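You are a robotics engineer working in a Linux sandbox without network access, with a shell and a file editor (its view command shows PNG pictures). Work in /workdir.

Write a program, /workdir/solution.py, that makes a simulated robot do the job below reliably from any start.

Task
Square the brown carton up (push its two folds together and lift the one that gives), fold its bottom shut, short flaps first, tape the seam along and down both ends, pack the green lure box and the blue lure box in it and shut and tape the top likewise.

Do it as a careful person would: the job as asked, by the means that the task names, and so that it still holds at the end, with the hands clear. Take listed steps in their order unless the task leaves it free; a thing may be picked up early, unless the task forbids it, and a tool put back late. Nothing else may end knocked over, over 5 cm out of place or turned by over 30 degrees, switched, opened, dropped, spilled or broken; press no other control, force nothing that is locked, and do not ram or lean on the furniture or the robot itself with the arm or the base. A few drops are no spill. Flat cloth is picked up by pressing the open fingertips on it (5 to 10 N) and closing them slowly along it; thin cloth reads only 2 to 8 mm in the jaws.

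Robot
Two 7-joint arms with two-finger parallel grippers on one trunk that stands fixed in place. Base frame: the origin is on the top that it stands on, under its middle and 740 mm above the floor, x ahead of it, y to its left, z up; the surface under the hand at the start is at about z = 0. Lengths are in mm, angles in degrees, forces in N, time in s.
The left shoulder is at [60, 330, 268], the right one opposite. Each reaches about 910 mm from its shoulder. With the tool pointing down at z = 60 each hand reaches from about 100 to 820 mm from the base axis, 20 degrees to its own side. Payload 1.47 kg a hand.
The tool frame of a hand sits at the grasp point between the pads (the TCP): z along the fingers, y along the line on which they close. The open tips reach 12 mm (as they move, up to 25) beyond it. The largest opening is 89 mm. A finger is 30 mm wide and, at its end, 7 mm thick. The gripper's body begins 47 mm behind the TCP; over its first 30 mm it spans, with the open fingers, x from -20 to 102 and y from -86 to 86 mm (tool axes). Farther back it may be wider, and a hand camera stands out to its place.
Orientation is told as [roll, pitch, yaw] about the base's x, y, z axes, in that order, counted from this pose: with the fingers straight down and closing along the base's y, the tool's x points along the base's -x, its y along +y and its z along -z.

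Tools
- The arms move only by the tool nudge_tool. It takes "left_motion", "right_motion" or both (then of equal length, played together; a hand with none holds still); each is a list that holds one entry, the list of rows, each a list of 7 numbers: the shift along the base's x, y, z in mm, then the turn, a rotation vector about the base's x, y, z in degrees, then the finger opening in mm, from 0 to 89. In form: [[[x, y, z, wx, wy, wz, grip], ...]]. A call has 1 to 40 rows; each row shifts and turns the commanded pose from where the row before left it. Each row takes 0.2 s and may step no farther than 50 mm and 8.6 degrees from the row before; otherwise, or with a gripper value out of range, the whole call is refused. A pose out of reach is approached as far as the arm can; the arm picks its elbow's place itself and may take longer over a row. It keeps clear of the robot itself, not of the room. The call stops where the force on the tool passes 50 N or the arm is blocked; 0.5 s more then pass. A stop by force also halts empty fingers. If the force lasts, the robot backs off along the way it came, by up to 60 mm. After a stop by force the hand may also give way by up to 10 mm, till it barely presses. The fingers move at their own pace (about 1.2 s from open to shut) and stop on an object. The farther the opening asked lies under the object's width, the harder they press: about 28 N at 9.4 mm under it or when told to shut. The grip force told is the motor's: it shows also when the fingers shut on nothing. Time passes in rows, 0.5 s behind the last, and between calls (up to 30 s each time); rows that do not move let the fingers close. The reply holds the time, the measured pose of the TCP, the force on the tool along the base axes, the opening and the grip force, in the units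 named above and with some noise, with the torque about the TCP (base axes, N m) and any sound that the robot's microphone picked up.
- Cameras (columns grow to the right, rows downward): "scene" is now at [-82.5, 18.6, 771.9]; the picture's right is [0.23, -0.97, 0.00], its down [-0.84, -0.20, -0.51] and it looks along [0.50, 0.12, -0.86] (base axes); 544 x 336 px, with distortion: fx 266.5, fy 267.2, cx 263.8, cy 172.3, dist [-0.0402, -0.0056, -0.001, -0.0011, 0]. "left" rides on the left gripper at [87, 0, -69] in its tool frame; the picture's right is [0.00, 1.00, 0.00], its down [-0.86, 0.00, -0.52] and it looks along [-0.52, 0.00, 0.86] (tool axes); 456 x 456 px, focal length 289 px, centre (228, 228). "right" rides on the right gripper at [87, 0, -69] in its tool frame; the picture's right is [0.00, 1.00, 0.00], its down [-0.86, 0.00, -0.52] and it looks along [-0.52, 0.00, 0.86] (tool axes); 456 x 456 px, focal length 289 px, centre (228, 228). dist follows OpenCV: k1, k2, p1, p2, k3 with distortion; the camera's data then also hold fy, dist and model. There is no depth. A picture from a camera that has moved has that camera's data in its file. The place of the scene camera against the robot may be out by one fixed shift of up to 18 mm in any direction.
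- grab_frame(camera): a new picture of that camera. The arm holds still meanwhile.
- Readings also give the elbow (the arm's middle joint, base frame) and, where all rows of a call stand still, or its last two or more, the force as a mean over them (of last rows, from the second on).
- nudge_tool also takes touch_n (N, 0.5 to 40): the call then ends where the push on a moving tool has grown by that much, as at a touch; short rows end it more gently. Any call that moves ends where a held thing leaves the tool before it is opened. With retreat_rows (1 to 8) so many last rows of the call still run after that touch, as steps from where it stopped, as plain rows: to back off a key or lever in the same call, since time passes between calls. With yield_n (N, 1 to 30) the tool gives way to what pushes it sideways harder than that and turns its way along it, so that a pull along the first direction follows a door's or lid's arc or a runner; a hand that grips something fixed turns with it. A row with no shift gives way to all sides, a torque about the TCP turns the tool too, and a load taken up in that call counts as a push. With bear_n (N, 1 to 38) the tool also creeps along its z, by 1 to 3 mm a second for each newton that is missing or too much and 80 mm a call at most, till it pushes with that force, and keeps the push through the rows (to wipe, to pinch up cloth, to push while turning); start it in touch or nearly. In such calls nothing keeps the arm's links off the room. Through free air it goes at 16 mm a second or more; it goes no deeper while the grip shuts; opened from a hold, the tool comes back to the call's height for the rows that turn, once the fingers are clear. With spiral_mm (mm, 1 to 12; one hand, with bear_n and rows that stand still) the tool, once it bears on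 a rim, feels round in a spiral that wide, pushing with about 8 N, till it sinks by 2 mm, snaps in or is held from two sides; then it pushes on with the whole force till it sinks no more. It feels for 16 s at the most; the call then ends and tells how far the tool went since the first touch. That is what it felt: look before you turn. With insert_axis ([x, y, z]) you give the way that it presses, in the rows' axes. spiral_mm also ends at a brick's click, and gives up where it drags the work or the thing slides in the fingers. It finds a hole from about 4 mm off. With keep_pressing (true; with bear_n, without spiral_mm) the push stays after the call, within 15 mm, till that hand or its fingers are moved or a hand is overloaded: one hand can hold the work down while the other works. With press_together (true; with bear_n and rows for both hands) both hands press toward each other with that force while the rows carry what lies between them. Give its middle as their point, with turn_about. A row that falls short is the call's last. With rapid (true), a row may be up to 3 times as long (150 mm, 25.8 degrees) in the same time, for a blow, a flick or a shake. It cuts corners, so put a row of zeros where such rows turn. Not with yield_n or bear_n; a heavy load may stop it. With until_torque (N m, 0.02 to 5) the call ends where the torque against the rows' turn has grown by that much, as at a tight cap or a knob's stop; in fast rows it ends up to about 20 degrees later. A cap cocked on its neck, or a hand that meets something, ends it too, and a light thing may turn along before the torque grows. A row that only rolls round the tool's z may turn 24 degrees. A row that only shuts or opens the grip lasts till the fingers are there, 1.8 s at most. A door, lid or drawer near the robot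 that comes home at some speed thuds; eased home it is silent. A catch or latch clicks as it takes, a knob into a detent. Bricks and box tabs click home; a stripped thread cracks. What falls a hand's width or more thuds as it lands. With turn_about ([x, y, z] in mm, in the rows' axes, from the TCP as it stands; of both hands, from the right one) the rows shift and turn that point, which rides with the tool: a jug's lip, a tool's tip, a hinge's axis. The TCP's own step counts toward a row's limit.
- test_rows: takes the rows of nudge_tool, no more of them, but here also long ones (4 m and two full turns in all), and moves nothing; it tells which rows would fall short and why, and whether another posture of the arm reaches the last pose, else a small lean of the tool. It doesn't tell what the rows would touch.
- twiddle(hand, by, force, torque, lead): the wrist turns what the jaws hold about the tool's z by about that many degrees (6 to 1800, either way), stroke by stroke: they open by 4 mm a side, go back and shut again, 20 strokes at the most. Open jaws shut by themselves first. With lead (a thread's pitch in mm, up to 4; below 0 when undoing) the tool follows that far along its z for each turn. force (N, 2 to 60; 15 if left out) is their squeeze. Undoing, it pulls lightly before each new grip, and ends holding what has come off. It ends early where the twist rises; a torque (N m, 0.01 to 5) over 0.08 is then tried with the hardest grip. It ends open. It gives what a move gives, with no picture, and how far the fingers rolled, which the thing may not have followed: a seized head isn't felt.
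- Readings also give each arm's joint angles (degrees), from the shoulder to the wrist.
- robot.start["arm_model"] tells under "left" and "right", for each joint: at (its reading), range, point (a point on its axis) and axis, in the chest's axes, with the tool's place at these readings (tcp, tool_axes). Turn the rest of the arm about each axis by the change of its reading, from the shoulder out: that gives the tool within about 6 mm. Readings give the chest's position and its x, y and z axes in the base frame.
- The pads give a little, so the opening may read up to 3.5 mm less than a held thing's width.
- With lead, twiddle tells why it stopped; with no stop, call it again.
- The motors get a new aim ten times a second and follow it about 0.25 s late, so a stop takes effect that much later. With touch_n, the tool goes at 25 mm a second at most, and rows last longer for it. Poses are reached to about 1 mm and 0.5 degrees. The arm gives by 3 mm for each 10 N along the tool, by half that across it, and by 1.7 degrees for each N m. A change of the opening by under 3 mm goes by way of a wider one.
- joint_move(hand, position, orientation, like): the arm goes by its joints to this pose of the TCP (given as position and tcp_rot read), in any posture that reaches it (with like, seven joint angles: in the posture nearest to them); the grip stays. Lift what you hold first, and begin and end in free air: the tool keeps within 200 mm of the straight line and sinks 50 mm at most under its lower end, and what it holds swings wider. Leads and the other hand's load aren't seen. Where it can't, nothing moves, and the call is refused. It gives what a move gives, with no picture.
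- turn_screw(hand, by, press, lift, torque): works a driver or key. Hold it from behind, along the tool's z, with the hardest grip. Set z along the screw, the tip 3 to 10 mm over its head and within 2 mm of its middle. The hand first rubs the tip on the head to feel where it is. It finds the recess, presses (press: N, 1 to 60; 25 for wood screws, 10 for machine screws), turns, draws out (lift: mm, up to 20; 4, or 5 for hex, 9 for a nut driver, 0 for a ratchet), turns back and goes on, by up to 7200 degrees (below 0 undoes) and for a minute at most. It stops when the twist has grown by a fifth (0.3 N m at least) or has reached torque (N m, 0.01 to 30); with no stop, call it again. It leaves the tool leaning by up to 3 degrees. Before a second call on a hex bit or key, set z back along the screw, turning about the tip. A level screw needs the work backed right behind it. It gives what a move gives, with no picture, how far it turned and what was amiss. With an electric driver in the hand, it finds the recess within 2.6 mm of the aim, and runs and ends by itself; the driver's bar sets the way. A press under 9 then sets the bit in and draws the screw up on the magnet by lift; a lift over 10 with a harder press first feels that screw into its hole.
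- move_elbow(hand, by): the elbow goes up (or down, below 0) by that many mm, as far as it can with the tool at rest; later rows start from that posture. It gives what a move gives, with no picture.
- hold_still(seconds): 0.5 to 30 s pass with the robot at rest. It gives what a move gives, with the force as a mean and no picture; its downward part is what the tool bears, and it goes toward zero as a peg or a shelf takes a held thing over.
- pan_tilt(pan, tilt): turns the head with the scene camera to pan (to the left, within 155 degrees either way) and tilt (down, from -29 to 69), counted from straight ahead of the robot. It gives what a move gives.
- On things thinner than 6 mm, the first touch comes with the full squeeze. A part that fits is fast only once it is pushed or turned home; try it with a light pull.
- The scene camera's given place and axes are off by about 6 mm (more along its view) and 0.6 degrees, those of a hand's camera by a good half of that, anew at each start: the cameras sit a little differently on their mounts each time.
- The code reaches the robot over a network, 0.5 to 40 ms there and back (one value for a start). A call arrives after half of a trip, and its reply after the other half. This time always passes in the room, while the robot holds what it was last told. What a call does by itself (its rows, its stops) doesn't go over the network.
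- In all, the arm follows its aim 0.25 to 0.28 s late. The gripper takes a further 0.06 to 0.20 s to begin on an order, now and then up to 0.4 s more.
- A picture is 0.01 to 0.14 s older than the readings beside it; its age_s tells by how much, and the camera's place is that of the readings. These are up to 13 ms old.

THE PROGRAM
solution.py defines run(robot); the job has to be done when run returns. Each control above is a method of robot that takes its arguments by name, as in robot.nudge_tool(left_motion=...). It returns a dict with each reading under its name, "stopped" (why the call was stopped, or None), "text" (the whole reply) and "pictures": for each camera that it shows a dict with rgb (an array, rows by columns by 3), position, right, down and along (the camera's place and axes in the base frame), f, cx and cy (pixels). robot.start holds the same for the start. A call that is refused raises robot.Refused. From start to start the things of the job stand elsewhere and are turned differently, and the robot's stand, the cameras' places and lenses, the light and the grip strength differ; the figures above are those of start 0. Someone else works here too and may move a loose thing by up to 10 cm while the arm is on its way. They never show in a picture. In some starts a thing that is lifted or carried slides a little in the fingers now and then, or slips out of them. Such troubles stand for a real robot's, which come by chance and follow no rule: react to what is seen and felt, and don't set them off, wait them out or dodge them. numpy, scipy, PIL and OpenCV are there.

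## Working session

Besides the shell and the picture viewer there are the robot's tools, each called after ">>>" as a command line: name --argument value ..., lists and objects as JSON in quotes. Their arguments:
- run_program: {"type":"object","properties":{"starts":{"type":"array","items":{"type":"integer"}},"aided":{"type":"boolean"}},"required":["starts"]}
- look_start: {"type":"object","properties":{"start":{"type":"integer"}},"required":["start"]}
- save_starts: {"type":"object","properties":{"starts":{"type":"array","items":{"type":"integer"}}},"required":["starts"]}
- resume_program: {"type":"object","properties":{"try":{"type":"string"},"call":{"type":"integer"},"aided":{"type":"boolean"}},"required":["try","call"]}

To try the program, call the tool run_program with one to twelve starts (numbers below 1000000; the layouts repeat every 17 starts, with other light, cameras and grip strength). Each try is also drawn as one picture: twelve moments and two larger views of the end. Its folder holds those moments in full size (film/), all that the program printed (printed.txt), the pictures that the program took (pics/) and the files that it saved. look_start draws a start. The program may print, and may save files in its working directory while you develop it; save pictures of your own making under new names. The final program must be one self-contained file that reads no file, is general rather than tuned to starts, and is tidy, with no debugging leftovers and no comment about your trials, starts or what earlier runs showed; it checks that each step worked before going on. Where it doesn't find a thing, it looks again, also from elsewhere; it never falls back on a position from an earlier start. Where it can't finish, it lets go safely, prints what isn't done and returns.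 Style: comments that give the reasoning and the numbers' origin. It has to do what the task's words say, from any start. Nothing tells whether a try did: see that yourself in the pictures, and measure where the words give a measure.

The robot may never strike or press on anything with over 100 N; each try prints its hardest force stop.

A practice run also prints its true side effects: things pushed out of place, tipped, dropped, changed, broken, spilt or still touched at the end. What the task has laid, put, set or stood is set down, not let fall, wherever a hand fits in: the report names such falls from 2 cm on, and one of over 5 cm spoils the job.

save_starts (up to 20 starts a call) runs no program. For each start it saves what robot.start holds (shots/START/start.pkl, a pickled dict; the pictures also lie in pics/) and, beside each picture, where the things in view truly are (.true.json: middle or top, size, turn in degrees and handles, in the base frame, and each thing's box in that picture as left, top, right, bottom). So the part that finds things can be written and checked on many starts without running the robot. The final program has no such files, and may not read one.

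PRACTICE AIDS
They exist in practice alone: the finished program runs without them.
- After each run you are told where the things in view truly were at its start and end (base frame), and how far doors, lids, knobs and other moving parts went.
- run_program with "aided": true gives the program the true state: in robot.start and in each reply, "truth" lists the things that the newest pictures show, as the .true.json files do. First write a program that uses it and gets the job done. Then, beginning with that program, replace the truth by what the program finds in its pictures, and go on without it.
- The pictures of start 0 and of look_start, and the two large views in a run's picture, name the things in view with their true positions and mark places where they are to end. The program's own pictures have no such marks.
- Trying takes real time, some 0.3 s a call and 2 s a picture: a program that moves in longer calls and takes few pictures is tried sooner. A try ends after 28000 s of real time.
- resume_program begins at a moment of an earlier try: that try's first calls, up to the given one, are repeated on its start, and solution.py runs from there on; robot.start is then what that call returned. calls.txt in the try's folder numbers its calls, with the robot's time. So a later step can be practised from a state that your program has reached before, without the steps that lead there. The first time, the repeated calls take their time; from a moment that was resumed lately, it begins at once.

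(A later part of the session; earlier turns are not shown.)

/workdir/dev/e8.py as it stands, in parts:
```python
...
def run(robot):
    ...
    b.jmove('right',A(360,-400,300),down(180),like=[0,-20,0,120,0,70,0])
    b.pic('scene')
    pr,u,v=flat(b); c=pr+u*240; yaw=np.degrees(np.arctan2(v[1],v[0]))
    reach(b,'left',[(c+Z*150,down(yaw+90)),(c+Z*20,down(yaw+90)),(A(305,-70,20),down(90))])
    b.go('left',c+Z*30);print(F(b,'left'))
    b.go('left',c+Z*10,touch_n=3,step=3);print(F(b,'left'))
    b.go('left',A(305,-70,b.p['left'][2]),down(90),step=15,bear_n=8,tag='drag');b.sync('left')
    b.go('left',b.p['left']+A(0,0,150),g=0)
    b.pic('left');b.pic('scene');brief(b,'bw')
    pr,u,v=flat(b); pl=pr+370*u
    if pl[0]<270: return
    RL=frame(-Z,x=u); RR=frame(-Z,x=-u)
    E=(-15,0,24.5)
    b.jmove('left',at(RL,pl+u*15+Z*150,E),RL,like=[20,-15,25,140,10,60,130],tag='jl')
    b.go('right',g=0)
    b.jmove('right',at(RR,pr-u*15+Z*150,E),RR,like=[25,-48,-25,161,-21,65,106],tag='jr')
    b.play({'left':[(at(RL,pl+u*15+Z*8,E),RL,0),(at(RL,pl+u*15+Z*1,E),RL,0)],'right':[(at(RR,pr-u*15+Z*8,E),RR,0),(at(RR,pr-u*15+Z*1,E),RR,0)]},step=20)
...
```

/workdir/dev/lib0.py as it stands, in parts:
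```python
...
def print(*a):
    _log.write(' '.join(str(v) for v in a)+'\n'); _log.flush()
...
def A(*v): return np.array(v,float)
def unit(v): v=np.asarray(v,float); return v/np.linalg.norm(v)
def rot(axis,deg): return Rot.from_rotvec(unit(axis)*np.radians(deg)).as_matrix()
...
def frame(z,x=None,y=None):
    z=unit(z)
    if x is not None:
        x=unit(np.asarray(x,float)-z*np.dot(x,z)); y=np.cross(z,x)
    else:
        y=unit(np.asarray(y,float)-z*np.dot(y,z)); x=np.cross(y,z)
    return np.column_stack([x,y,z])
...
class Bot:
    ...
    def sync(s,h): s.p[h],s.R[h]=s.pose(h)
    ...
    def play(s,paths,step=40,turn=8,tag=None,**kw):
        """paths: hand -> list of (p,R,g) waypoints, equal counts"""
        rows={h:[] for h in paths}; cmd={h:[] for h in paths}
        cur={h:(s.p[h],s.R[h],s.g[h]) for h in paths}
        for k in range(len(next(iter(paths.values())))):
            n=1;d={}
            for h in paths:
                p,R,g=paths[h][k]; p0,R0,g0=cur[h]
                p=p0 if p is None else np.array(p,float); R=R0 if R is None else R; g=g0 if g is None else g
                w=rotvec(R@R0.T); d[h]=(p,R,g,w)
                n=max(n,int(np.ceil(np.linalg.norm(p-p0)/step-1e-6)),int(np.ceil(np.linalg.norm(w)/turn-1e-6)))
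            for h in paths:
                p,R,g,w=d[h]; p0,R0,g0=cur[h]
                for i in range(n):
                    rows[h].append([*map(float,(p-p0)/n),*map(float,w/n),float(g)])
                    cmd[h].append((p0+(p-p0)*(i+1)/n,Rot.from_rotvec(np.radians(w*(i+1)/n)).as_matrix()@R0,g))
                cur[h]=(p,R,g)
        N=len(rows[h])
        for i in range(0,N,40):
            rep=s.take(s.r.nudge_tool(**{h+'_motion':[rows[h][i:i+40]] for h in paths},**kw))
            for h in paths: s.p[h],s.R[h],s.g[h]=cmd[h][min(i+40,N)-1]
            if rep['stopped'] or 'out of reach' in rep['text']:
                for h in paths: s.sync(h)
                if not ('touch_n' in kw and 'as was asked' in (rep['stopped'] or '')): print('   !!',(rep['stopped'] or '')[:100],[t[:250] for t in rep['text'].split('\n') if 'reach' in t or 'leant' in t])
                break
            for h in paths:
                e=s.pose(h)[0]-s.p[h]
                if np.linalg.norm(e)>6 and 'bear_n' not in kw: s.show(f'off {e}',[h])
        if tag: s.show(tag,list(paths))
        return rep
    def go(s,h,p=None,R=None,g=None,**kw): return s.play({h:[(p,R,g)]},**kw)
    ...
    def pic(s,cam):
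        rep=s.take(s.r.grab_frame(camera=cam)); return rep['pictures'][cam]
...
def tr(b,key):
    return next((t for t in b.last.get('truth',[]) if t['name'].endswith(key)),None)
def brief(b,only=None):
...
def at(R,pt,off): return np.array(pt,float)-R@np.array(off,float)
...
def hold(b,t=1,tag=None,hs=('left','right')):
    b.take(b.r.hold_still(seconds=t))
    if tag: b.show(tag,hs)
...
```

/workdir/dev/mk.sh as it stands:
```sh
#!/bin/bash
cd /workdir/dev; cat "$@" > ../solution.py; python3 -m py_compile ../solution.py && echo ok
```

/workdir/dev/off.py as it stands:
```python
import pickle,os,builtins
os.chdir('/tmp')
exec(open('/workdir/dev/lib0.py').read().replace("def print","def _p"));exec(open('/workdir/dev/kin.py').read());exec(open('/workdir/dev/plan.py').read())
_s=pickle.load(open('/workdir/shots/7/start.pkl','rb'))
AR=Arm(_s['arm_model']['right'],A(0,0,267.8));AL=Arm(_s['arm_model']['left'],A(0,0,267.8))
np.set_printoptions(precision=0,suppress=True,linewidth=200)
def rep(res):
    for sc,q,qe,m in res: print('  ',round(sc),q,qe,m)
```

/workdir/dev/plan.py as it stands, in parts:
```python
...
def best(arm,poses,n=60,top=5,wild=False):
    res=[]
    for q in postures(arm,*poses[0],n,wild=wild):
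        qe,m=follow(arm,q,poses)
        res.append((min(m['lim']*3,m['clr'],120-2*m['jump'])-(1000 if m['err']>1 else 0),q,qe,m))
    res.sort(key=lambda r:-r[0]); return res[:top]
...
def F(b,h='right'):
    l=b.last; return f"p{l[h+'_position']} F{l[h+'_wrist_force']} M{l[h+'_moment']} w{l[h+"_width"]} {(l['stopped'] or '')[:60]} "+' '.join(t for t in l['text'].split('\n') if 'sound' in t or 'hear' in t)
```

```bash
cd /workdir; dev/pr
```

```text
/workdir/runs/023_start12
   reach left [-31. -32. 100. 119.  37.  60. -16.] {'lim': 52, 'clr': 37, 'why': 'mast', 'err': 0.0, 'jump': 7}
p[172.0, -140.0, 30.4] F[0.0, 0.1, -0.4] M[-0.02, 0.0, -0.01] w88.8  
p[171.0, -140.3, 24.6] F[-0.3, 0.5, 1.3] M[-0.03, 0.03, 0.0] w88.8 stopped in row 4 (left hand): the force on the tool changed  
[drag] t=18.1 
     left [304.5, -72.1, 23.7] [0.2, 0.7, 89.9] F [-3.8, -0.3, 9.7] M [-0.24, -0.03, -0.04] w 89.3 1.4 q [-65, -36, 123, 125, 47, 42, -64]
      T bw:178.0@[301,-311,9]
[jl] t=23.8 
     left [296.7, 88.7, 174.0] [0.1, 0.0, -89.4] F [1.0, -0.9, 1.1] M [0.01, 0.02, 0.04] w 0.1 21.4 q [27, -23, 17, 147, 8, 54, 129]
[jr] t=28.5 
     right [301.3, -340.7, 174.1] [0.1, 0.2, 90.6] F [0.7, -0.7, 0.6] M [0.01, -0.03, 0.01] w 0.0 21.1 q [21, -49, -22, 162, -18, 65, 103]
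p[301.6, -314.2, 26.0] F[0.2, -21.1, 1.9] M[-0.38, 0.01, 0.06] w0.0  
30 p[301.9, -305.6, 97.1] F[1.1, -23.2, 4.4] M[-0.41, 0.02, 0.05] w0.0  
   !! stopped in row 7 (right hand): the force on the tool passed its limit at 55 N (the readings are from []
55 p[303.7, -290.6, 132.4] F[0.2, -4.4, 1.0] M[-0.07, 0.01, 0.02] w0.0 stopped in row 7 (right hand): the force on the tool passed  
      T bw:178.0@[304,-275,113] lw:2.0@[298,-64,51]
[off [-3.  21.  -1.9]] t=42.6 
     left [294.0, 106.3, 28.6] [-1.5, -32.5, -87.7] F [-0.8, 7.1, -1.2] M [0.15, -0.01, 0.02] w 0.1 21.1 q [22, -2, 14, 161, 91, 26, 42]
     ['stops so far: 1, the hardest at 55 N']
[tilt] t=42.6 
     left [294.0, 106.3, 28.6] [-1.5, -32.5, -87.7] F [-0.8, 7.1, -1.2] M [0.15, -0.01, 0.02] w 0.1 21.1 q [22, -2, 14, 161, 91, 26, 42]
     ['stops so far: 1, the hardest at 55 N']
   !! stopped in row 3 (right hand): the force on the tool passed its limit at 63 N (the readings are from []
80 p[302.5, -269.7, 150.7] F[0.3, 0.4, 0.2] M[-0.02, -0.01, -0.03] w0.0 stopped in row 3 (right hand): the force on the tool passed  
      T bw:178.0@[300,-281,19] lw:2.0@[295,-61,28]
100 p[299.6, -150.2, 162.3] F[0.6, 0.4, 0.6] M[0.01, -0.02, 0.02] w0.0  
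      T bw:178.0@[301,-280,9] lw:2.0@[296,-60,9]
[off [-3.7 33.8 -2.9]] t=47.2 
     left [292.3, 219.1, 87.6] [-1.3, -31.6, -86.7] F [-0.7, 0.8, -0.9] M [-0.02, 0.0, 0.01] w 0.1 20.8 q [4, -29, 1, 172, 49, 44, 59]
     ['stops so far: 2, the hardest at 63 N']
      T bw:178.0@[301,-280,9] lw:2.0@[296,-60,9]
120 p[299.2, -108.9, 137.4] F[-1.4, -0.5, 0.7] M[-0.01, 0.01, -0.01] w0.0  
      T bw:178.0@[301,-280,9] lw:2.0@[296,-60,9]
138 p[298.4, -75.2, 112.4] F[-0.9, 0.1, -0.4] M[0.03, 0.01, 0.0] w0.0  
      T bw:178.0@[301,-280,9] lw:2.0@[296,-60,9]
100 p[299.8, -151.1, 161.2] F[-0.1, -0.7, 0.7] M[0.01, 0.0, 0.0] w0.0  
      T bw:178.0@[301,-280,9] lw:2.0@[296,-60,9]
70 p[301.2, -223.6, 162.3] F[-0.2, -0.2, 0.1] M[-0.05, 0.02, -0.01] w0.0  
      T bw:178.0@[301,-280,9] lw:2.0@[296,-60,9]
50 p[301.8, -268.2, 136.5] F[0.7, 0.1, 0.1] M[0.01, 0.01, -0.03] w0.0  
      T bw:178.0@[301,-280,9] lw:2.0@[296,-60,9]
```

```bash
cd /workdir/dev; cat -n ../runs/023*/calls.txt | sed -n 9,18p; cat > e9.py <<'E'
def flat(b):
    w=tr(b,'back wall'); pr=A(*w['pivot']); v=unit(-A(*w['axis'])); u=np.cross(Z,v); pr[2]=0
    return pr,u,v
def run(robot):
    b=Bot(robot); E=(-15,0,24.5)
    for d,tl,tr_ in ((14,0,0),(22,0,0),(8,3,3),(14,3,3),(14,3,0),(14,0,3),(14,-3,-3),(8,6,6),(4,6,6)):
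        b.pic('right'); pr,u,v=flat(b); pl=pr+370*u
        RL=rot(v,-tl)@frame(-Z,x=u); RR=rot(v,-tr_)@frame(-Z,x=-u)
        b.play({'left':[(at(RL,pl+u*12+Z*8,E),RL,0),(at(RL,pl+u*12+Z*(1+tl*.55),E),RL,0)],'right':[(at(RR,pr-u*12+Z*8,E),RR,0),(at(RR,pr-u*12+Z*1,E),RR,0)]},step=20)
        b.go('left',b.p['left']-u*12,step=5)
        b.go('right',b.p['right']+u*25,step=3,touch_n=8)
        p0=b.p['right'].copy()
        b.go('right',p0+u*d,step=3);f0=b.last['right_wrist_force']
        b.pic('right');t0=tr(b,'back wall')
        b.go('right',p0+u*(d+1)+Z*14,step=2);f1=b.last['right_wrist_force']
        b.pic('right');t=tr(b,'back wall'); print(d,tl,tr_,f0,t0['now'],t0['pivot'][2],'->',f1,t['now'],t['pivot'][2],RL[:,2]*100)
        b.go('right',p0+u*d,step=4)
        b.play({'left':[(b.p['left']+u*12,None,None)],'right':[(p0-u*12,None,None)]},step=8)
E
./mk.sh lib0.py kin.py plan.py e9.py
```

```text
     9	9 18.1 s nudge_tool
    10	10 19.5 s nudge_tool
    11	11 19.5 s grab_frame
    12	12 19.5 s grab_frame
    13	13 23.8 s joint_move
    14	14 25.7 s nudge_tool
    15	15 28.5 s joint_move
    16	16 30.9 s nudge_tool
    17	17 32.0 s nudge_tool
    18	18 34.4 s nudge_tool
ok
```

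>>> resume_program --try "023_start12" --call 15 --aided true

```text
start 12: the program ran to its end; ended at 126 s after 90 calls; force stops 1, the hardest at 50 N; side effects: none; picture: runs/024_start12/film.png
truly, at the start (base frame, mm): green lure box middle [311.0, 236.0, 16.0], turned -118.0 degrees; brown carton inside top [129.0, -136.0, 79.0], turned -67.0 degrees; blue lure box middle [183.0, 260.0, 16.0], turned 107.0 degrees; carton leaflet middle [584.0, -159.0, 133.0], turned -89.0 degrees; red sock middle [437.0, 363.0, 22.0]; teal t-shirt middle [626.0, -580.0, 39.0]; shirt basket middle [622.0, -576.0, 35.0], turned -90.0 degrees; yellow wiping cloth middle [581.0, 176.0, 22.0]; brown carton back top flap middle [297.0, -226.0, 11.0], turned to 0.0 degrees (shut 90.0, open 0.0); washing basket middle [622.0, 264.0, 25.0], turned -90.0 degrees; blue wiping cloth middle [624.0, 318.0, 21.0]; brown carton back wall middle [222.0, -259.0, 11.0], turned to 178.0 degrees (shut 90.0, open 0.0); red sock middle [420.0, -670.0, 24.0]; red tape gun middle [177.0, -525.0, 29.0], turned 1.0 degrees; brown carton left top flap middle [220.0, -58.0, 8.0], turned to 0.0 degrees (shut 90.0, open 0.0); brown carton front top flap middle [237.0, -89.0, 2.0], turned to 0.0 degrees (shut 90.0, open 0.0)
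truly, at the end (base frame, mm): green lure box middle [315.0, 291.0, 16.0], turned -124.0 degrees; brown carton inside top [259.0, 56.0, 79.0], turned -89.0 degrees; blue lure box middle [183.0, 260.0, 16.0], turned 107.0 degrees; brown carton left wall middle [296.0, 91.0, 8.0], turned to 2.0 degrees (shut 90.0, open 0.0); brown carton right wall middle [300.0, -129.0, 4.0], turned to 2.0 degrees (shut 90.0, open 0.0); brown carton left top flap middle [373.0, 93.0, 8.0], turned to 0.3 degrees (shut 90.0, open 0.0); brown carton right bottom flap middle [223.0, -130.0, 4.0], turned to -0.0 degrees (shut 90.0, open 0.0); brown carton right top flap middle [377.0, -127.0, 4.0], turned to -0.0 degrees (shut 90.0, open 0.0); brown carton left bottom flap middle [218.0, 90.0, 8.0], turned to 0.3 degrees (shut 90.0, open 0.0); brown carton back wall middle [299.0, -94.0, 11.0], turned to 178.0 degrees (shut 90.0, open 0.0); brown carton back bottom flap middle [218.0, -95.0, 11.0], turned to 0.0 degrees (shut 90.0, open 0.0); brown carton back top flap middle [381.0, -92.0, 11.0], turned to 0.0 degrees (shut 90.0, open 0.0); brown carton front bottom flap middle [215.0, 55.0, 2.0], turned to 0.1 degrees (shut 90.0, open 0.0); red sock middle [437.0, 363.0, 22.0]; yellow wiping cloth middle [581.0, 176.0, 22.0]; carton leaflet middle [584.0, -159.0, 133.0], turned -89.0 degrees
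truly, parts that move: brown carton back top flap turns from 90 (shut) to 0 (open) degrees: 0 at the start, 0 to 0 on the way, 0 at the end; brown carton back wall turns from 90 (shut) to 0 (open) degrees: 178 at the start, 172.5 to 178 on the way, 178 at the end; brown carton left top flap turns from 90 (shut) to 0 (open) degrees: 0 at the start, 0 to 0.3 on the way, 0.3 at the end; brown carton front top flap turns from 90 (shut) to 0 (open) degrees: 0 at the start, 0 to 0.1 on the way, 0.1 at the end; brown carton back bottom flap turns from 90 (shut) to 0 (open) degrees: 0 at the start, 0 to 0 on the way, 0 at the end; brown carton left wall turns from 90 (shut) to 0 (open) degrees: 2 at the start, 2 to 7.5 on the way, 2 at the end; brown carton front bottom flap turns from 90 (shut) to 0 (open) degrees: 0 at the start, 0 to 0.1 on the way, 0.1 at the end; brown carton left bottom flap turns from 90 (shut) to 0 (open) degrees: 0 at the start, 0 to 0.3 on the way, 0.3 at the end
```

```bash
cd /workdir; dev/pr
```

```text
/workdir/runs/024_start12
14 0 0 [0.6, -20.4, 0.7] 178.0 9.0 -> [0.2, -18.8, -0.4] 177.9 22.0 [   0.    0. -100.]
[off [ 0.8 -8.7 -0.1]] t=47.0 
     right [302.4, -301.5, 25.6] [0.2, 1.0, 89.9] F [0.5, -31.7, 5.2] M [-0.51, 0.01, 0.03] w 0.0 21.0 q [25, -16, -24, 173, -19, 22, 110]
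[off [ 0.2 -7.8  0.6]] t=49.1 
     right [301.8, -299.6, 40.3] [0.3, 1.0, 90.1] F [1.2, -29.0, 2.1] M [-0.57, 0.01, 0.02] w 0.0 21.2 q [24, -20, -22, 173, -19, 27, 110]
22 0 0 [0.5, -31.7, 5.2] 178.0 9.0 -> [1.2, -29.0, 2.1] 172.5 23.0 [   0.    0. -100.]
[off [ 0.6 -7.9  0. ]] t=50.5 
     right [302.2, -300.7, 25.7] [0.2, 1.0, 90.0] F [0.7, -27.4, 1.0] M [-0.5, -0.05, 0.04] w 0.0 20.5 q [25, -16, -23, 173, -19, 22, 110]
8 3 3 [1.1, -13.2, 1.6] 178.0 9.0 -> [-0.2, -10.6, 0.1] 178.0 23.0 [  0.1  -5.2 -99.9]
[off [-1.1  7.5 -0.3]] t=62.5 
     left [294.9, 111.7, 26.0] [-0.6, -1.9, -88.9] F [-0.9, -0.2, -1.0] M [-0.02, 0.03, -0.02] w 0.0 22.0 q [22, -1, 20, 160, 6, 20, 127]
[off [-0.4  8.2  0.2]] t=63.4 
     left [296.6, 124.4, 26.5] [-0.7, -1.9, -88.9] F [-0.1, 0.1, -0.8] M [0.0, -0.01, -0.01] w 0.0 22.7 q [22, -3, 19, 161, 8, 20, 125]
[off [-0.7  8.4 -0.1]] t=64.6 
     left [296.4, 112.6, 26.2] [-0.6, -1.8, -88.9] F [0.0, 0.0, 0.3] M [0.02, 0.0, -0.01] w 0.0 21.6 q [22, -1, 20, 160, 6, 20, 127]
[off [-2.3 -5.  -2.8]] t=70.8 
     right [298.7, -275.1, 38.5] [0.3, 3.9, 90.6] F [0.2, -20.8, 0.7] M [-0.37, 0.01, 0.02] w 0.0 21.1 q [25, -18, -13, 172, -17, 27, 117]
14 3 3 [0.1, -20.4, 4.0] 178.0 9.0 -> [0.2, -20.8, 0.7] 173.8 20.0 [  0.1  -5.2 -99.9]
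[off [-1.1 10.1 -0.4]] t=73.5 
     left [295.9, 126.3, 25.9] [-0.8, -1.6, -88.7] F [-0.3, -0.4, 0.5] M [-0.01, -0.01, 0.0] w 0.0 21.8 q [21, -3, 19, 161, 7, 20, 125]
[off [-1.7 10.7 -0.1]] t=74.5 
     left [295.3, 142.9, 26.2] [-0.8, -1.6, -88.8] F [-0.2, -0.7, -0.1] M [-0.01, 0.0, 0.02] w 0.0 22.3 q [21, -5, 18, 163, 9, 20, 121]
[off [-1.5 10.3 -0.6]] t=75.8 
     left [295.6, 130.5, 25.7] [-0.8, -1.6, -88.8] F [0.4, -0.5, 0.2] M [0.01, -0.01, 0.01] w 0.0 21.9 q [21, -3, 19, 162, 8, 20, 124]
[off [-0.3 -6.6 -0.8]] t=79.6 
     right [300.6, -260.6, 24.7] [0.2, 0.4, 89.9] F [1.1, -24.5, 3.0] M [-0.34, -0.09, -0.02] w 0.0 20.9 q [28, -13, -15, 172, -11, 21, 113]
[off [-1.6 -6.1 -2.1]] t=81.8 
     right [299.3, -259.1, 37.4] [0.4, 0.5, 90.1] F [0.6, -21.7, 0.5] M [-0.38, -0.03, 0.0] w 0.0 20.8 q [28, -17, -14, 172, -11, 25, 114]
14 3 0 [1.1, -24.5, 3.0] 178.0 9.0 -> [0.6, -21.7, 0.5] 178.0 22.0 [  0.1  -5.2 -99.9]
[off [-0.9  9.8 -0.5]] t=84.5 
     left [296.1, 142.0, 25.8] [-0.8, -1.6, -88.8] F [-0.3, 0.2, -0.2] M [-0.01, -0.02, -0.01] w 0.0 22.4 q [21, -4, 18, 163, 9, 20, 121]
[off [-1.8  9.8 -0.6]] t=85.4 
     left [295.2, 157.8, 24.9] [-0.8, 1.2, -88.8] F [0.3, -0.5, 0.3] M [-0.01, 0.02, -0.01] w 0.0 21.6 q [18, -5, 18, 164, 3, 22, 125]
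[off [-1.5  9.6 -0.5]] t=86.6 
     left [295.7, 145.6, 25.0] [-0.7, 1.2, -88.9] F [-0.8, 0.1, -0.2] M [-0.02, 0.01, 0.01] w 0.0 22.1 q [19, -4, 19, 162, 2, 22, 127]
[off [-0.3 -7.3 -0.7]] t=90.5 
     right [300.6, -243.0, 25.6] [0.4, 3.2, 89.9] F [1.2, -27.7, 5.9] M [-0.33, -0.06, 0.01] w 0.0 20.4 q [28, -12, -9, 170, -12, 23, 120]
[off [-2.1 -7.2 -2. ]] t=92.6 
     right [298.8, -241.9, 38.3] [0.5, 3.7, 89.9] F [1.3, -24.8, 1.0] M [-0.41, 0.02, 0.03] w 0.0 21.1 q [28, -15, -8, 170, -12, 27, 121]
14 0 3 [1.2, -27.7, 5.9] 178.0 9.0 -> [1.3, -24.8, 1.0] 173.3 21.0 [   0.    0. -100.]
[off [-1.2 -7.1 -0.6]] t=94.0 
     right [299.7, -242.8, 25.7] [0.4, 3.4, 89.9] F [0.0, -23.0, 4.0] M [-0.29, 0.0, 0.06] w 0.0 21.3 q [28, -12, -8, 170, -12, 23, 121]
[off [-0.6  9.5  0. ]] t=95.3 
     left [296.4, 157.5, 25.5] [-0.7, 1.2, -88.8] F [0.5, -1.0, -0.2] M [0.03, -0.02, -0.02] w 0.0 22.5 q [18, -5, 18, 163, 3, 22, 125]
   !! stopped in row 2 (left hand): the force on the tool passed its limit at 50 N (the readings are from  []
[off [-0.2 -7.1 -0.1]] t=101.5 
     right [301.2, -228.2, 25.5] [0.2, -2.3, 89.8] F [0.6, -26.1, 7.2] M [-0.38, -0.05, 0.0] w 0.0 20.8 q [36, -12, -16, 171, -3, 19, 113]
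     ['stops so far: 1, the hardest at 50 N']
[off [-1.5 -6.9 -2.5]] t=103.7 
     right [299.9, -227.0, 37.1] [0.5, -2.2, 90.0] F [-0.1, -22.5, 0.6] M [-0.46, 0.02, 0.04] w 0.0 21.3 q [35, -15, -15, 171, -4, 23, 114]
     ['stops so far: 1, the hardest at 50 N']
14 -3 -3 [0.6, -26.1, 7.2] 178.0 9.0 -> [-0.1, -22.5, 0.6] 178.0 21.0 [ -0.1   5.2 -99.9]
[off [-2.  -6.2 -0.3]] t=105.1 
     right [299.4, -227.3, 25.3] [0.4, -2.4, 89.9] F [-1.4, -24.4, 7.4] M [-0.34, 0.06, 0.03] w 0.0 21.5 q [36, -12, -16, 171, -3, 19, 113]
     ['stops so far: 1, the hardest at 50 N']
8 6 6 [0.3, -13.1, 3.4] 178.0 9.0 -> [0.0, -10.7, 0.3] 178.0 21.0 [  0.1 -10.5 -99.5]
4 6 6 [-0.7, -6.7, 3.5] 178.0 8.0 -> [0.2, -4.4, 0.0] 178.0 22.0 [  0.1 -10.5 -99.5]
```

```bash
cd /workdir/dev; python3 - <<'E'
s=open('lib0.py').read()
s=s.replace("""                for h in paths: s.sync(h)
                if not""","""                for h in (s.p if rep['stopped'] else paths): s.sync(h)
                if not""").replace("if np.linalg.norm(e)>6 and 'bear_n' not in kw","if np.linalg.norm(e)>4+.3*np.linalg.norm(rep[h+'_wrist_force']) and 'bear_n' not in kw")
open('lib0.py','w').write(s)
E
cat > e9.py <<'E'
def flat(b):
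    w=tr(b,'back wall'); pr=A(*w['pivot']); v=unit(-A(*w['axis'])); u=np.cross(Z,v); pr[2]=0
    return pr,u,v
def run(robot):
    b=Bot(robot); E=(-15,0,24.5)
    b.pic('right'); pr,u,v=flat(b); pl=pr+370*u
    RL=rot(v,-2)@frame(-Z,x=u); RR=rot(v,-3)@frame(-Z,x=-u)
    b.play({'left':[(at(RL,pl+u*12+Z*8,E),RL,0),(at(RL,pl+u*12+Z*2,E),RL,0)],'right':[(at(RR,pr-u*12+Z*8,E),RR,0),(at(RR,pr-u*12+Z*1,E),RR,0)]},step=20)
    b.go('left',b.p['left']-u*12,step=5)
    b.go('right',b.p['right']+u*25,step=3,touch_n=8)
    p0=b.p['right'].copy(); D=19
    b.go('right',p0+u*D,step=3);print(F(b))
    def arc(th):
        t=np.radians(th); r=np.interp(th,[80,120],[150,135]); return -u*(r*np.cos(t)+4*np.sin(t))+Z*r*np.sin(t)+u*np.interp(th,[2,6,14,30,80,110],[D,D,9,5,5,0])
    def to(a,c,look=True,n=3):
        b.play({'right':[(p0+u*D+arc(t)-arc(2),None,None) for t in np.linspace(a,c,int(abs(c-a)/n)+2)[1:]]})
        print(c,F(b))
        if look: b.pic('scene');brief(b,'bw lw rw')
    to(2,8,0,1);to(8,20,0);to(20,55)
    R2=rot(v,-35)@frame(-Z,x=u)
    e=b.p['left']+b.R['left']@A(*E)
    b.play({'left':[(at(R,e+Z*(30*np.sin(np.radians(t))-1),E),R,0) for t in range(6,36,4) for R in [rot(v,-t)@frame(-Z,x=u)]]},tag='tilt')
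    to(55,80);to(80,100)
    b.go('left',b.p['left']+u*80+Z*80);b.pic('scene');brief(b,'bw lw rw')
    to(100,120);to(120,138);to(138,100);to(100,70);to(70,50)
E
./mk.sh lib0.py kin.py plan.py e9.py
```

```text
ok
```

>>> resume_program --try "023_start12" --call 15 --aided true

```text
start 12: the program ran to its end; ended at 62 s after 26 calls; force stops 0; side effects: none; picture: runs/025_start12/film.png
truly, at the start (base frame, mm): green lure box middle [311.0, 236.0, 16.0], turned -118.0 degrees; brown carton inside top [129.0, -136.0, 79.0], turned -67.0 degrees; blue lure box middle [183.0, 260.0, 16.0], turned 107.0 degrees; carton leaflet middle [584.0, -159.0, 133.0], turned -89.0 degrees; red sock middle [437.0, 363.0, 22.0]; teal t-shirt middle [626.0, -580.0, 39.0]; shirt basket middle [622.0, -576.0, 35.0], turned -90.0 degrees; yellow wiping cloth middle [581.0, 176.0, 22.0]; brown carton back top flap middle [297.0, -226.0, 11.0], turned to 0.0 degrees (shut 90.0, open 0.0); washing basket middle [622.0, 264.0, 25.0], turned -90.0 degrees; blue wiping cloth middle [624.0, 318.0, 21.0]; brown carton back wall middle [222.0, -259.0, 11.0], turned to 178.0 degrees (shut 90.0, open 0.0); red sock middle [420.0, -670.0, 24.0]; red tape gun middle [177.0, -525.0, 29.0], turned 1.0 degrees; brown carton left top flap middle [220.0, -58.0, 8.0], turned to 0.0 degrees (shut 90.0, open 0.0); brown carton front top flap middle [237.0, -89.0, 2.0], turned to 0.0 degrees (shut 90.0, open 0.0)
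truly, at the end (base frame, mm): brown carton middle [298.0, 49.0, 18.0], turned -89.0 degrees; green lure box middle [311.0, 236.0, 16.0], turned -118.0 degrees; brown carton inside top [261.0, 36.0, 94.0], turned -89.0 degrees; blue lure box middle [183.0, 260.0, 16.0], turned 107.0 degrees; brown carton left wall middle [297.0, 100.0, 86.0], turned to 48.0 degrees (shut 90.0, open 0.0); brown carton left top flap middle [374.0, 102.0, 85.0], turned to 0.3 degrees (shut 90.0, open 0.0); brown carton left bottom flap middle [220.0, 98.0, 85.0], turned to 0.3 degrees (shut 90.0, open 0.0); brown carton front top flap middle [379.0, 50.0, 18.0], turned to 0.0 degrees (shut 90.0, open 0.0); brown carton front bottom flap middle [217.0, 47.0, 18.0], turned to 0.0 degrees (shut 90.0, open 0.0); brown carton right bottom flap middle [224.0, -121.0, 50.0], turned to -0.0 degrees (shut 90.0, open 0.0); brown carton right top flap middle [379.0, -118.0, 50.0], turned to -0.0 degrees (shut 90.0, open 0.0); brown carton back wall middle [301.0, -68.0, 117.0], turned to 132.0 degrees (shut 90.0, open 0.0); brown carton back bottom flap middle [219.0, -70.0, 117.0], turned to 0.0 degrees (shut 90.0, open 0.0); brown carton back top flap middle [382.0, -66.0, 117.0], turned to 0.0 degrees (shut 90.0, open 0.0); red tape gun middle [177.0, -525.0, 29.0], turned 1.0 degrees; yellow wiping cloth middle [581.0, 176.0, 22.0]
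truly, parts that move: brown carton back top flap turns from 90 (shut) to 0 (open) degrees: 0 at the start, 0 to 0 on the way, 0 at the end; brown carton back wall turns from 90 (shut) to 0 (open) degrees: 178 at the start, 62.9 to 178 on the way, 132 at the end; brown carton left top flap turns from 90 (shut) to 0 (open) degrees: 0 at the start, 0 to 0.3 on the way, 0.3 at the end; brown carton front top flap turns from 90 (shut) to 0 (open) degrees: 0 at the start, 0 to 0 on the way, 0 at the end; brown carton left wall turns from 90 (shut) to 0 (open) degrees: 2 at the start, 2 to 117.1 on the way, 48 at the end; brown carton right wall turns from 90 (shut) to 0 (open) degrees: 2 at the start, 2 to 117.1 on the way, 48 at the end; brown carton left bottom flap turns from 90 (shut) to 0 (open) degrees: 0.3 at the start, 0.3 to 0.3 on the way, 0.3 at the end; brown carton right bottom flap turns from 90 (shut) to 0 (open) degrees: -0 at the start, -0 to -0 on the way, -0 at the end
```

```bash
cd /workdir; dev/pr
```

```text
/workdir/runs/025_start12
p[300.8, -311.5, 26.1] F[-0.3, -27.9, 2.4] M[-0.33, -0.01, 0.02] w0.0  
8 p[301.1, -310.0, 41.0] F[0.7, -18.0, 1.8] M[-0.37, 0.03, 0.02] w0.0  
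20 p[301.6, -310.1, 72.1] F[-0.1, -7.4, 0.8] M[-0.17, -0.02, 0.06] w0.0  
55 p[301.3, -258.8, 143.4] F[0.3, -3.8, 1.7] M[-0.03, 0.02, 0.01] w0.0  
      T bw:123.6@[301,-242,128] lw:56.4@[297,-22,129] rw:56.4@[300,-158,4]
[tilt] t=44.4 
     left [297.3, 86.6, 29.8] [0.4, -33.3, -89.7] F [-1.1, 0.2, 4.2] M [0.67, 0.07, 0.1] w 0.0 21.6 q [20, 0, 19, 159, 96, 24, 39]
80 p[299.8, -198.0, 167.8] F[-0.5, -1.8, 0.2] M[0.01, -0.01, -0.01] w0.0  
      T bw:94.3@[300,-180,153] lw:85.7@[296,39,168] rw:85.7@[300,-159,5]
100 p[299.5, -151.2, 160.5] F[0.0, -0.6, -0.2] M[-0.04, -0.01, 0.01] w0.0  
      T bw:74.7@[299,-131,151] lw:105.3@[296,88,168] rw:105.3@[300,-159,4]
      T bw:95.4@[299,-134,139] lw:84.6@[296,67,229] rw:84.6@[299,-61,9]
120 p[298.2, -108.6, 137.5] F[-0.4, -2.1, 0.4] M[0.06, 0.02, 0.02] w0.0  
      T bw:76.1@[300,-89,150] lw:103.9@[297,109,246] rw:103.9@[299,-59,3]
138 p[298.0, -76.3, 111.5] F[0.4, -0.7, 2.8] M[0.03, 0.02, -0.02] w0.0  
      T bw:62.9@[299,-55,153] lw:117.1@[297,143,249] rw:117.1@[299,-59,3]
100 p[299.3, -151.1, 161.1] F[0.9, -0.3, -0.1] M[0.01, 0.02, 0.0] w0.0  
      T bw:98.0@[299,-132,179] lw:82.0@[296,81,236] rw:82.0@[300,-73,41]
70 p[300.5, -223.5, 161.8] F[-0.2, 0.0, 0.4] M[0.0, 0.01, -0.01] w0.0  
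      T bw:132.0@[303,-176,99] lw:48.0@[298,41,132] rw:48.0@[300,-60,3]
50 p[301.7, -268.5, 135.7] F[0.1, -0.4, -0.5] M[-0.01, -0.02, 0.01] w0.0  
      T bw:132.0@[303,-176,99] lw:48.0@[298,41,132] rw:48.0@[300,-60,3]
```

```bash
cd /workdir; python3 - <<'E'
import cv2,glob,numpy as np
fs=sorted(glob.glob('runs/025*/pics/*scene.png'))[-8:]
ims=[cv2.resize(cv2.imread(f)[90:260,160:380],None,fx=2,fy=2,interpolation=cv2.INTER_CUBIC) for f in fs]
cv2.imwrite('v/a.png',np.clip(np.vstack([np.hstack(ims[:4]),np.hstack(ims[4:])])*1.5,0,255))
E
```

```text
[ WARN:0@0.772] global loadsave.cpp:1063 imwrite_ Unsupported depth image for selected encoder is fallbacked to CV_8U.
```

View /workdir/v/a.png

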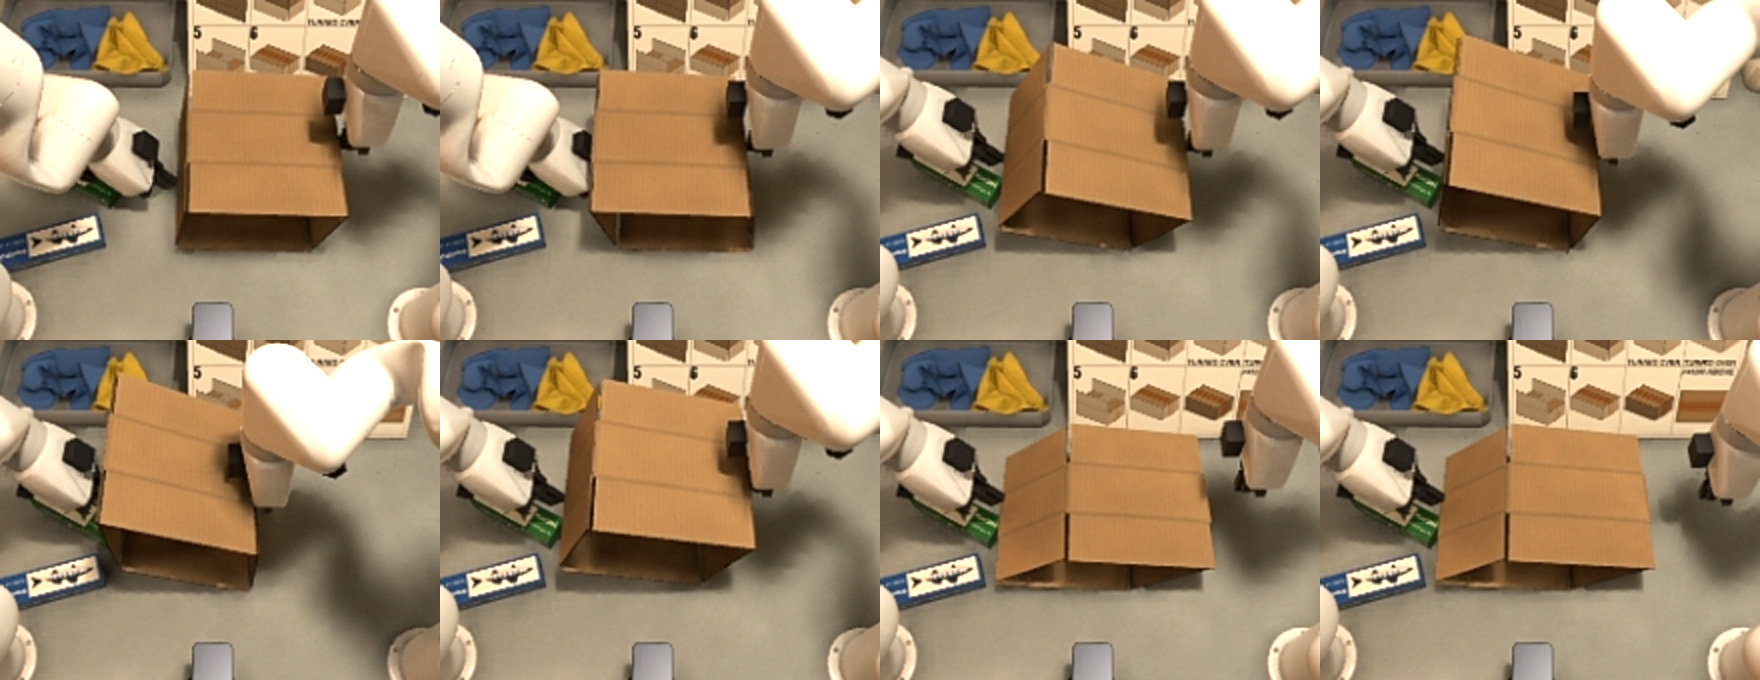

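```bash
cd /workdir/dev; cat -n ../runs/025*/calls.txt | sed -n 22,28p; python3 - <<'E'
s=open('e9.py').read()
i=s.index("    R2=rot(v,-35)")
s=s[:i].replace("brief(b,'bw lw rw')","brief(b,'bw')").replace("print(c,F(b))","if look:print(c,b.last['right_wrist_force'],end='')" .replace(",end=''",""))+"""    e=b.p['left']+b.R['left']@A(*E)
    b.play({'left':[(at(R,e+Z*(30*np.sin(np.radians(t))-1),E),R,0) for t in range(6,27,4) for R in [rot(v,-t)@frame(-Z,x=u)]]})
    to(55,25);to(25,70);to(70,25);to(25,85);to(85,25);to(25,85);hold(b,20);to(85,25)
    for k in range(4): to(25,85,0);to(85,25,0)
    to(25,24);to(24,98);to(98,25);to(25,98,0);hold(b,25);to(98,25)
"""
open('e9.py','w').write(s)
E
./mk.sh lib0.py kin.py plan.py e9.py
```

```text
    22	22 39.3 s nudge_tool
    23	23 42.2 s nudge_tool
    24	24 42.2 s grab_frame
    25	25 44.4 s nudge_tool
    26	26 46.7 s nudge_tool
    27	27 46.7 s grab_frame
    28	28 48.7 s nudge_tool
ok
```

>>> resume_program --try "023_start12" --call 15 --aided true

```text
start 12: the program ran to its end; ended at 180 s after 43 calls; force stops 0; side effects: none; picture: runs/026_start12/film.png
truly, at the start (base frame, mm): green lure box middle [311.0, 236.0, 16.0], turned -118.0 degrees; brown carton inside top [129.0, -136.0, 79.0], turned -67.0 degrees; blue lure box middle [183.0, 260.0, 16.0], turned 107.0 degrees; carton leaflet middle [584.0, -159.0, 133.0], turned -89.0 degrees; red sock middle [437.0, 363.0, 22.0]; teal t-shirt middle [626.0, -580.0, 39.0]; shirt basket middle [622.0, -576.0, 35.0], turned -90.0 degrees; yellow wiping cloth middle [581.0, 176.0, 22.0]; brown carton back top flap middle [297.0, -226.0, 11.0], turned to 0.0 degrees (shut 90.0, open 0.0); washing basket middle [622.0, 264.0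, 25.0], turned -90.0 degrees; blue wiping cloth middle [624.0, 318.0, 21.0]; brown carton back wall middle [222.0, -259.0, 11.0], turned to 178.0 degrees (shut 90.0, open 0.0); red sock middle [420.0, -670.0, 24.0]; red tape gun middle [177.0, -525.0, 29.0], turned 1.0 degrees; brown carton left top flap middle [220.0, -58.0, 8.0], turned to 0.0 degrees (shut 90.0, open 0.0); brown carton front top flap middle [237.0, -89.0, 2.0], turned to 0.0 degrees (shut 90.0, open 0.0)
truly, at the end (base frame, mm): brown carton middle [298.0, -51.0, 2.0], turned -89.0 degrees; green lure box middle [311.0, 236.0, 16.0], turned -118.0 degrees; brown carton inside top [261.0, -51.0, 79.0], turned -89.0 degrees; blue lure box middle [183.0, 260.0, 16.0], turned 107.0 degrees; brown carton left wall middle [297.0, 11.0, 62.0], turned to 49.1 degrees (shut 90.0, open 0.0); brown carton right wall middle [300.0, -211.0, 59.0], turned to 49.1 degrees (shut 90.0, open 0.0); brown carton left top flap middle [374.0, 12.0, 62.0], turned to 0.3 degrees (shut 90.0, open 0.0); brown carton left bottom flap middle [219.0, 10.0, 62.0], turned to 0.3 degrees (shut 90.0, open 0.0); brown carton right top flap middle [377.0, -210.0, 59.0], turned to -0.0 degrees (shut 90.0, open 0.0); brown carton right bottom flap middle [222.0, -212.0, 59.0], turned to -0.0 degrees (shut 90.0, open 0.0); brown carton back wall middle [299.0, -149.0, 119.0], turned to 130.9 degrees (shut 90.0, open 0.0); brown carton front top flap middle [379.0, -50.0, 2.0], turned to 0.1 degrees (shut 90.0, open 0.0); brown carton front bottom flap middle [216.0, -52.0, 2.0], turned to 0.1 degrees (shut 90.0, open 0.0); brown carton back top flap middle [380.0, -148.0, 119.0], turned to 0.0 degrees (shut 90.0, open 0.0); brown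 carton back bottom flap middle [218.0, -150.0, 119.0], turned to 0.0 degrees (shut 90.0, open 0.0); red tape gun middle [177.0, -525.0, 29.0], turned 1.0 degrees
truly, parts that move: brown carton back top flap turns from 90 (shut) to 0 (open) degrees: 0 at the start, 0 to 0 on the way, 0 at the end; brown carton back wall turns from 90 (shut) to 0 (open) degrees: 178 at the start, 79 to 178 on the way, 130.9 at the end; brown carton left top flap turns from 90 (shut) to 0 (open) degrees: 0 at the start, 0 to 0.3 on the way, 0.3 at the end; brown carton front top flap turns from 90 (shut) to 0 (open) degrees: 0 at the start, 0 to 0.1 on the way, 0.1 at the end; brown carton left wall turns from 90 (shut) to 0 (open) degrees: 2 at the start, 2 to 101 on the way, 49.1 at the end; brown carton right wall turns from 90 (shut) to 0 (open) degrees: 2 at the start, 2 to 101 on the way, 49.1 at the end; brown carton left bottom flap turns from 90 (shut) to 0 (open) degrees: 0.3 at the start, 0.3 to 0.3 on the way, 0.3 at the end; brown carton right bottom flap turns from 90 (shut) to 0 (open) degrees: -0 at the start, -0 to -0 on the way, -0 at the end
```

```bash
cd /workdir; dev/pr | tr -s ' ' | paste -sd' ' | sed 's/\] \([0-9]\)/]\n\1/g'
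```

```text
/workdir/runs/026_start12 p[300.8, -311.1, 25.7] F[1.9, -27.5, 2.5] M[-0.38, -0.01, 0.01] w0.0  55 [-0.3, -2.5, 0.6]  T bw:123.1@[302,-241,129]
25 [0.4, -5.3, 2.0]  T bw:149.4@[302,-290,73]
70 [-0.8, -1.1, 0.5]  T bw:105.2@[300,-206,148]
25 [0.9, -5.4, 2.1]  T bw:149.5@[302,-290,74]
85 [0.4, -0.3, 0.3]  T bw:89.7@[300,-168,154]
25 [0.2, -3.9, 1.9]  T bw:148.9@[302,-290,75]
85 [0.0, -0.9, 1.5]  T bw:89.9@[300,-168,154]
25 [-0.4, 0.4, -0.9]  T bw:141.4@[301,-281,93]
24 [0.7, 0.0, 0.6]  T bw:140.6@[299,-272,99]
98 [-0.1, -11.1, 6.5]  T bw:80.2@[298,-139,152]
25 [0.2, 1.0, -0.1]  T bw:138.5@[300,-271,103]
25 [-0.4, 0.2, 0.3]  T bw:130.9@[300,-259,117]
```

```bash
cd /workdir/dev; cat >> lib0.py <<'E'
def tiplen(g): return 12.2+np.sqrt(55**2-(35.465-(89-g)/2)**2)-42.04
def side_pose(P,n,m,al,g=89,cam=1):
    """fingertips on a wall at P; n into the wall; m in the wall, across the fingertip line"""
    a=np.radians(al); R=frame(n*np.cos(a)-m*np.sin(a),x=cam*m)
    return at(R,P,(15*cam*np.clip(al/5,-1,1),0,tiplen(g))),R
def mdir(psi): return rot(Y,psi)@Z
E
cat > t.py <<'E'
exec(open('/workdir/dev/off.py').read())
# psi: tilt side direction, from +z toward +x
for cy in (-50,):
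 for psi in (-60,-45,45,60):
  for al0,al1 in ((20,20),(20,0),(35,35),(35,-10)):
   for cam in (1,):
    out=[]
    for h,arm,n in (('L',AL,-Y),('R',AR,Y)):
      c=A(305,cy,96); 
      off=(60 if h=='L' else 110)
      path=[side_pose(c-n*(112+off)+Z*120,n,mdir(psi),al0,cam=cam),side_pose(c-n*(112+off)-Z*12,n,mdir(psi),al0,cam=cam),side_pose(c-n*112,n,mdir(psi),al0,cam=cam)]
      for t in np.linspace(0,1,7): path.append(side_pose(c+Z*60-n*112,n,mdir(psi+90*t),al0+(al1-al0)*t,cam=cam))
      path+=[side_pose(c+Z*23-n*112,n,mdir(psi+90),al1,cam=cam),side_pose(c+Z*23-n*150,n,mdir(psi+90),al1,cam=cam)]
      r=best(arm,path,25,1,wild=True)
      out+=[h,*((round(r[0][0]),r[0][1],r[0][3]['lim'],r[0][3]['clr'],r[0][3]['why']) if r else ())]
    print(cy,psi,al0,al1,cam,*out)
E
time python3 t.py | sed 's/np.float64//; s/  */ /g'
```

```text
-50 -60 20 20 1 L -134 [ 79. -74. -104. 158. -156. -18. -6.] 0 -134 table R 0 [ 26. -77. -89. 168. -0. 58. -160.] 0 10 base
-50 -60 20 0 1 L -165 [ 79. -74. -104. 158. -156. -18. -6.] 0 -165 table R 0 [ 26. -77. -89. 168. -0. 58. -160.] 0 8 wall
-50 -60 35 35 1 L -27 [ 62. -71. -103. 175. -132. -4. -34.] 6 -27 table R 3 [-114. 22. 57. 160. -126. -61. -48.] 8 3 wall
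-50 -60 35 -10 1 L -199 [ 62. -71. -103. 175. -132. -4. -34.] 6 -199 table R -27 [-114. 22. 57. 160. -126. -61. -48.] 9 -27 table
-50 -45 20 20 1 L 0 [ 85. -105. -72. 163. 117. -35. 119.] 0 19 leaflet R 7 [ 27. -111. -100. 164. -37. 71. -112.] 5 7 base
-50 -45 20 0 1 L -140 [ -81. 30. 58. 166. -103. -51. -43.] 7 -140 table R 7 [ 27. -111. -100. 164. -37. 71. -112.] 5 7 base
-50 -45 35 35 1 L -48 [ 74. -77. -48. 171. 121. -17. 143.] 5 -48 leaflet R 6 [-123. 22. 73. 155. -132. -59. -21.] 13 6 wall
-50 -45 35 -10 1 L -1000 [ 74. -77. -48. 171. 121. -17. 143.] 0 2 leaflet R -23 [-123. 22. 73. 155. -132. -59. -21.] 13 -23 table
-50 45 20 20 1 L 11 [ 72. -108. -98. 160. -39. 60. -17.] 7 11 basket R 15 [ -12. -0. -23. 143. 41. 105. -109.] 28 15 table
-50 45 20 0 1 L 28 [-107. 95. 85. 161. -26. 53. -28.] 12 28 table R 28 [ -12. -0. -23. 143. 41. 105. -109.] 23 28 table
-50 45 35 35 1 L -47 [ 86. -100. -86. 151. -33. 68. -15.] 7 -47 leaflet R -31 [ -12. -3. -15. 138. 34. 103. -103.] 34 -31 table
-50 45 35 -10 1 L 21 [ 86. -100. -86. 151. -33. 68. -15.] 7 22 basket R 36 [ -12. -3. -15. 138. 34. 103. -103.] 17 36 table
-50 60 20 20 1 L -11 [ 72. -113. -100. 157. -39. 64. -4.] 1 -11 basket R 3 [-18. 4. -17. 140. 41. 109. -97.] 31 3 table
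-50 60 20 0 1 L 18 [-105. 91. 85. 159. -17. 54. -22.] 12 18 table R 18 [-18. 4. -17. 140. 41. 109. -97.] 23 18 table
-50 60 35 35 1 L -53 [ 89. -113. -89. 146. -36. 77. 0.] 0 -53 table R -53 [-17. 5. -9. 133. 33. 109. -93.] 39 -53 table
-50 60 35 -10 1 L 0 [ 89. -113. -89. 146. -36. 77. 0.] 0 17 leaflet R 23 [-17. 5. -9. 133. 33. 109. -93.] 17 23 basket
real	1m10.573s
user	0m48.709s
sys	0m0.655s
```

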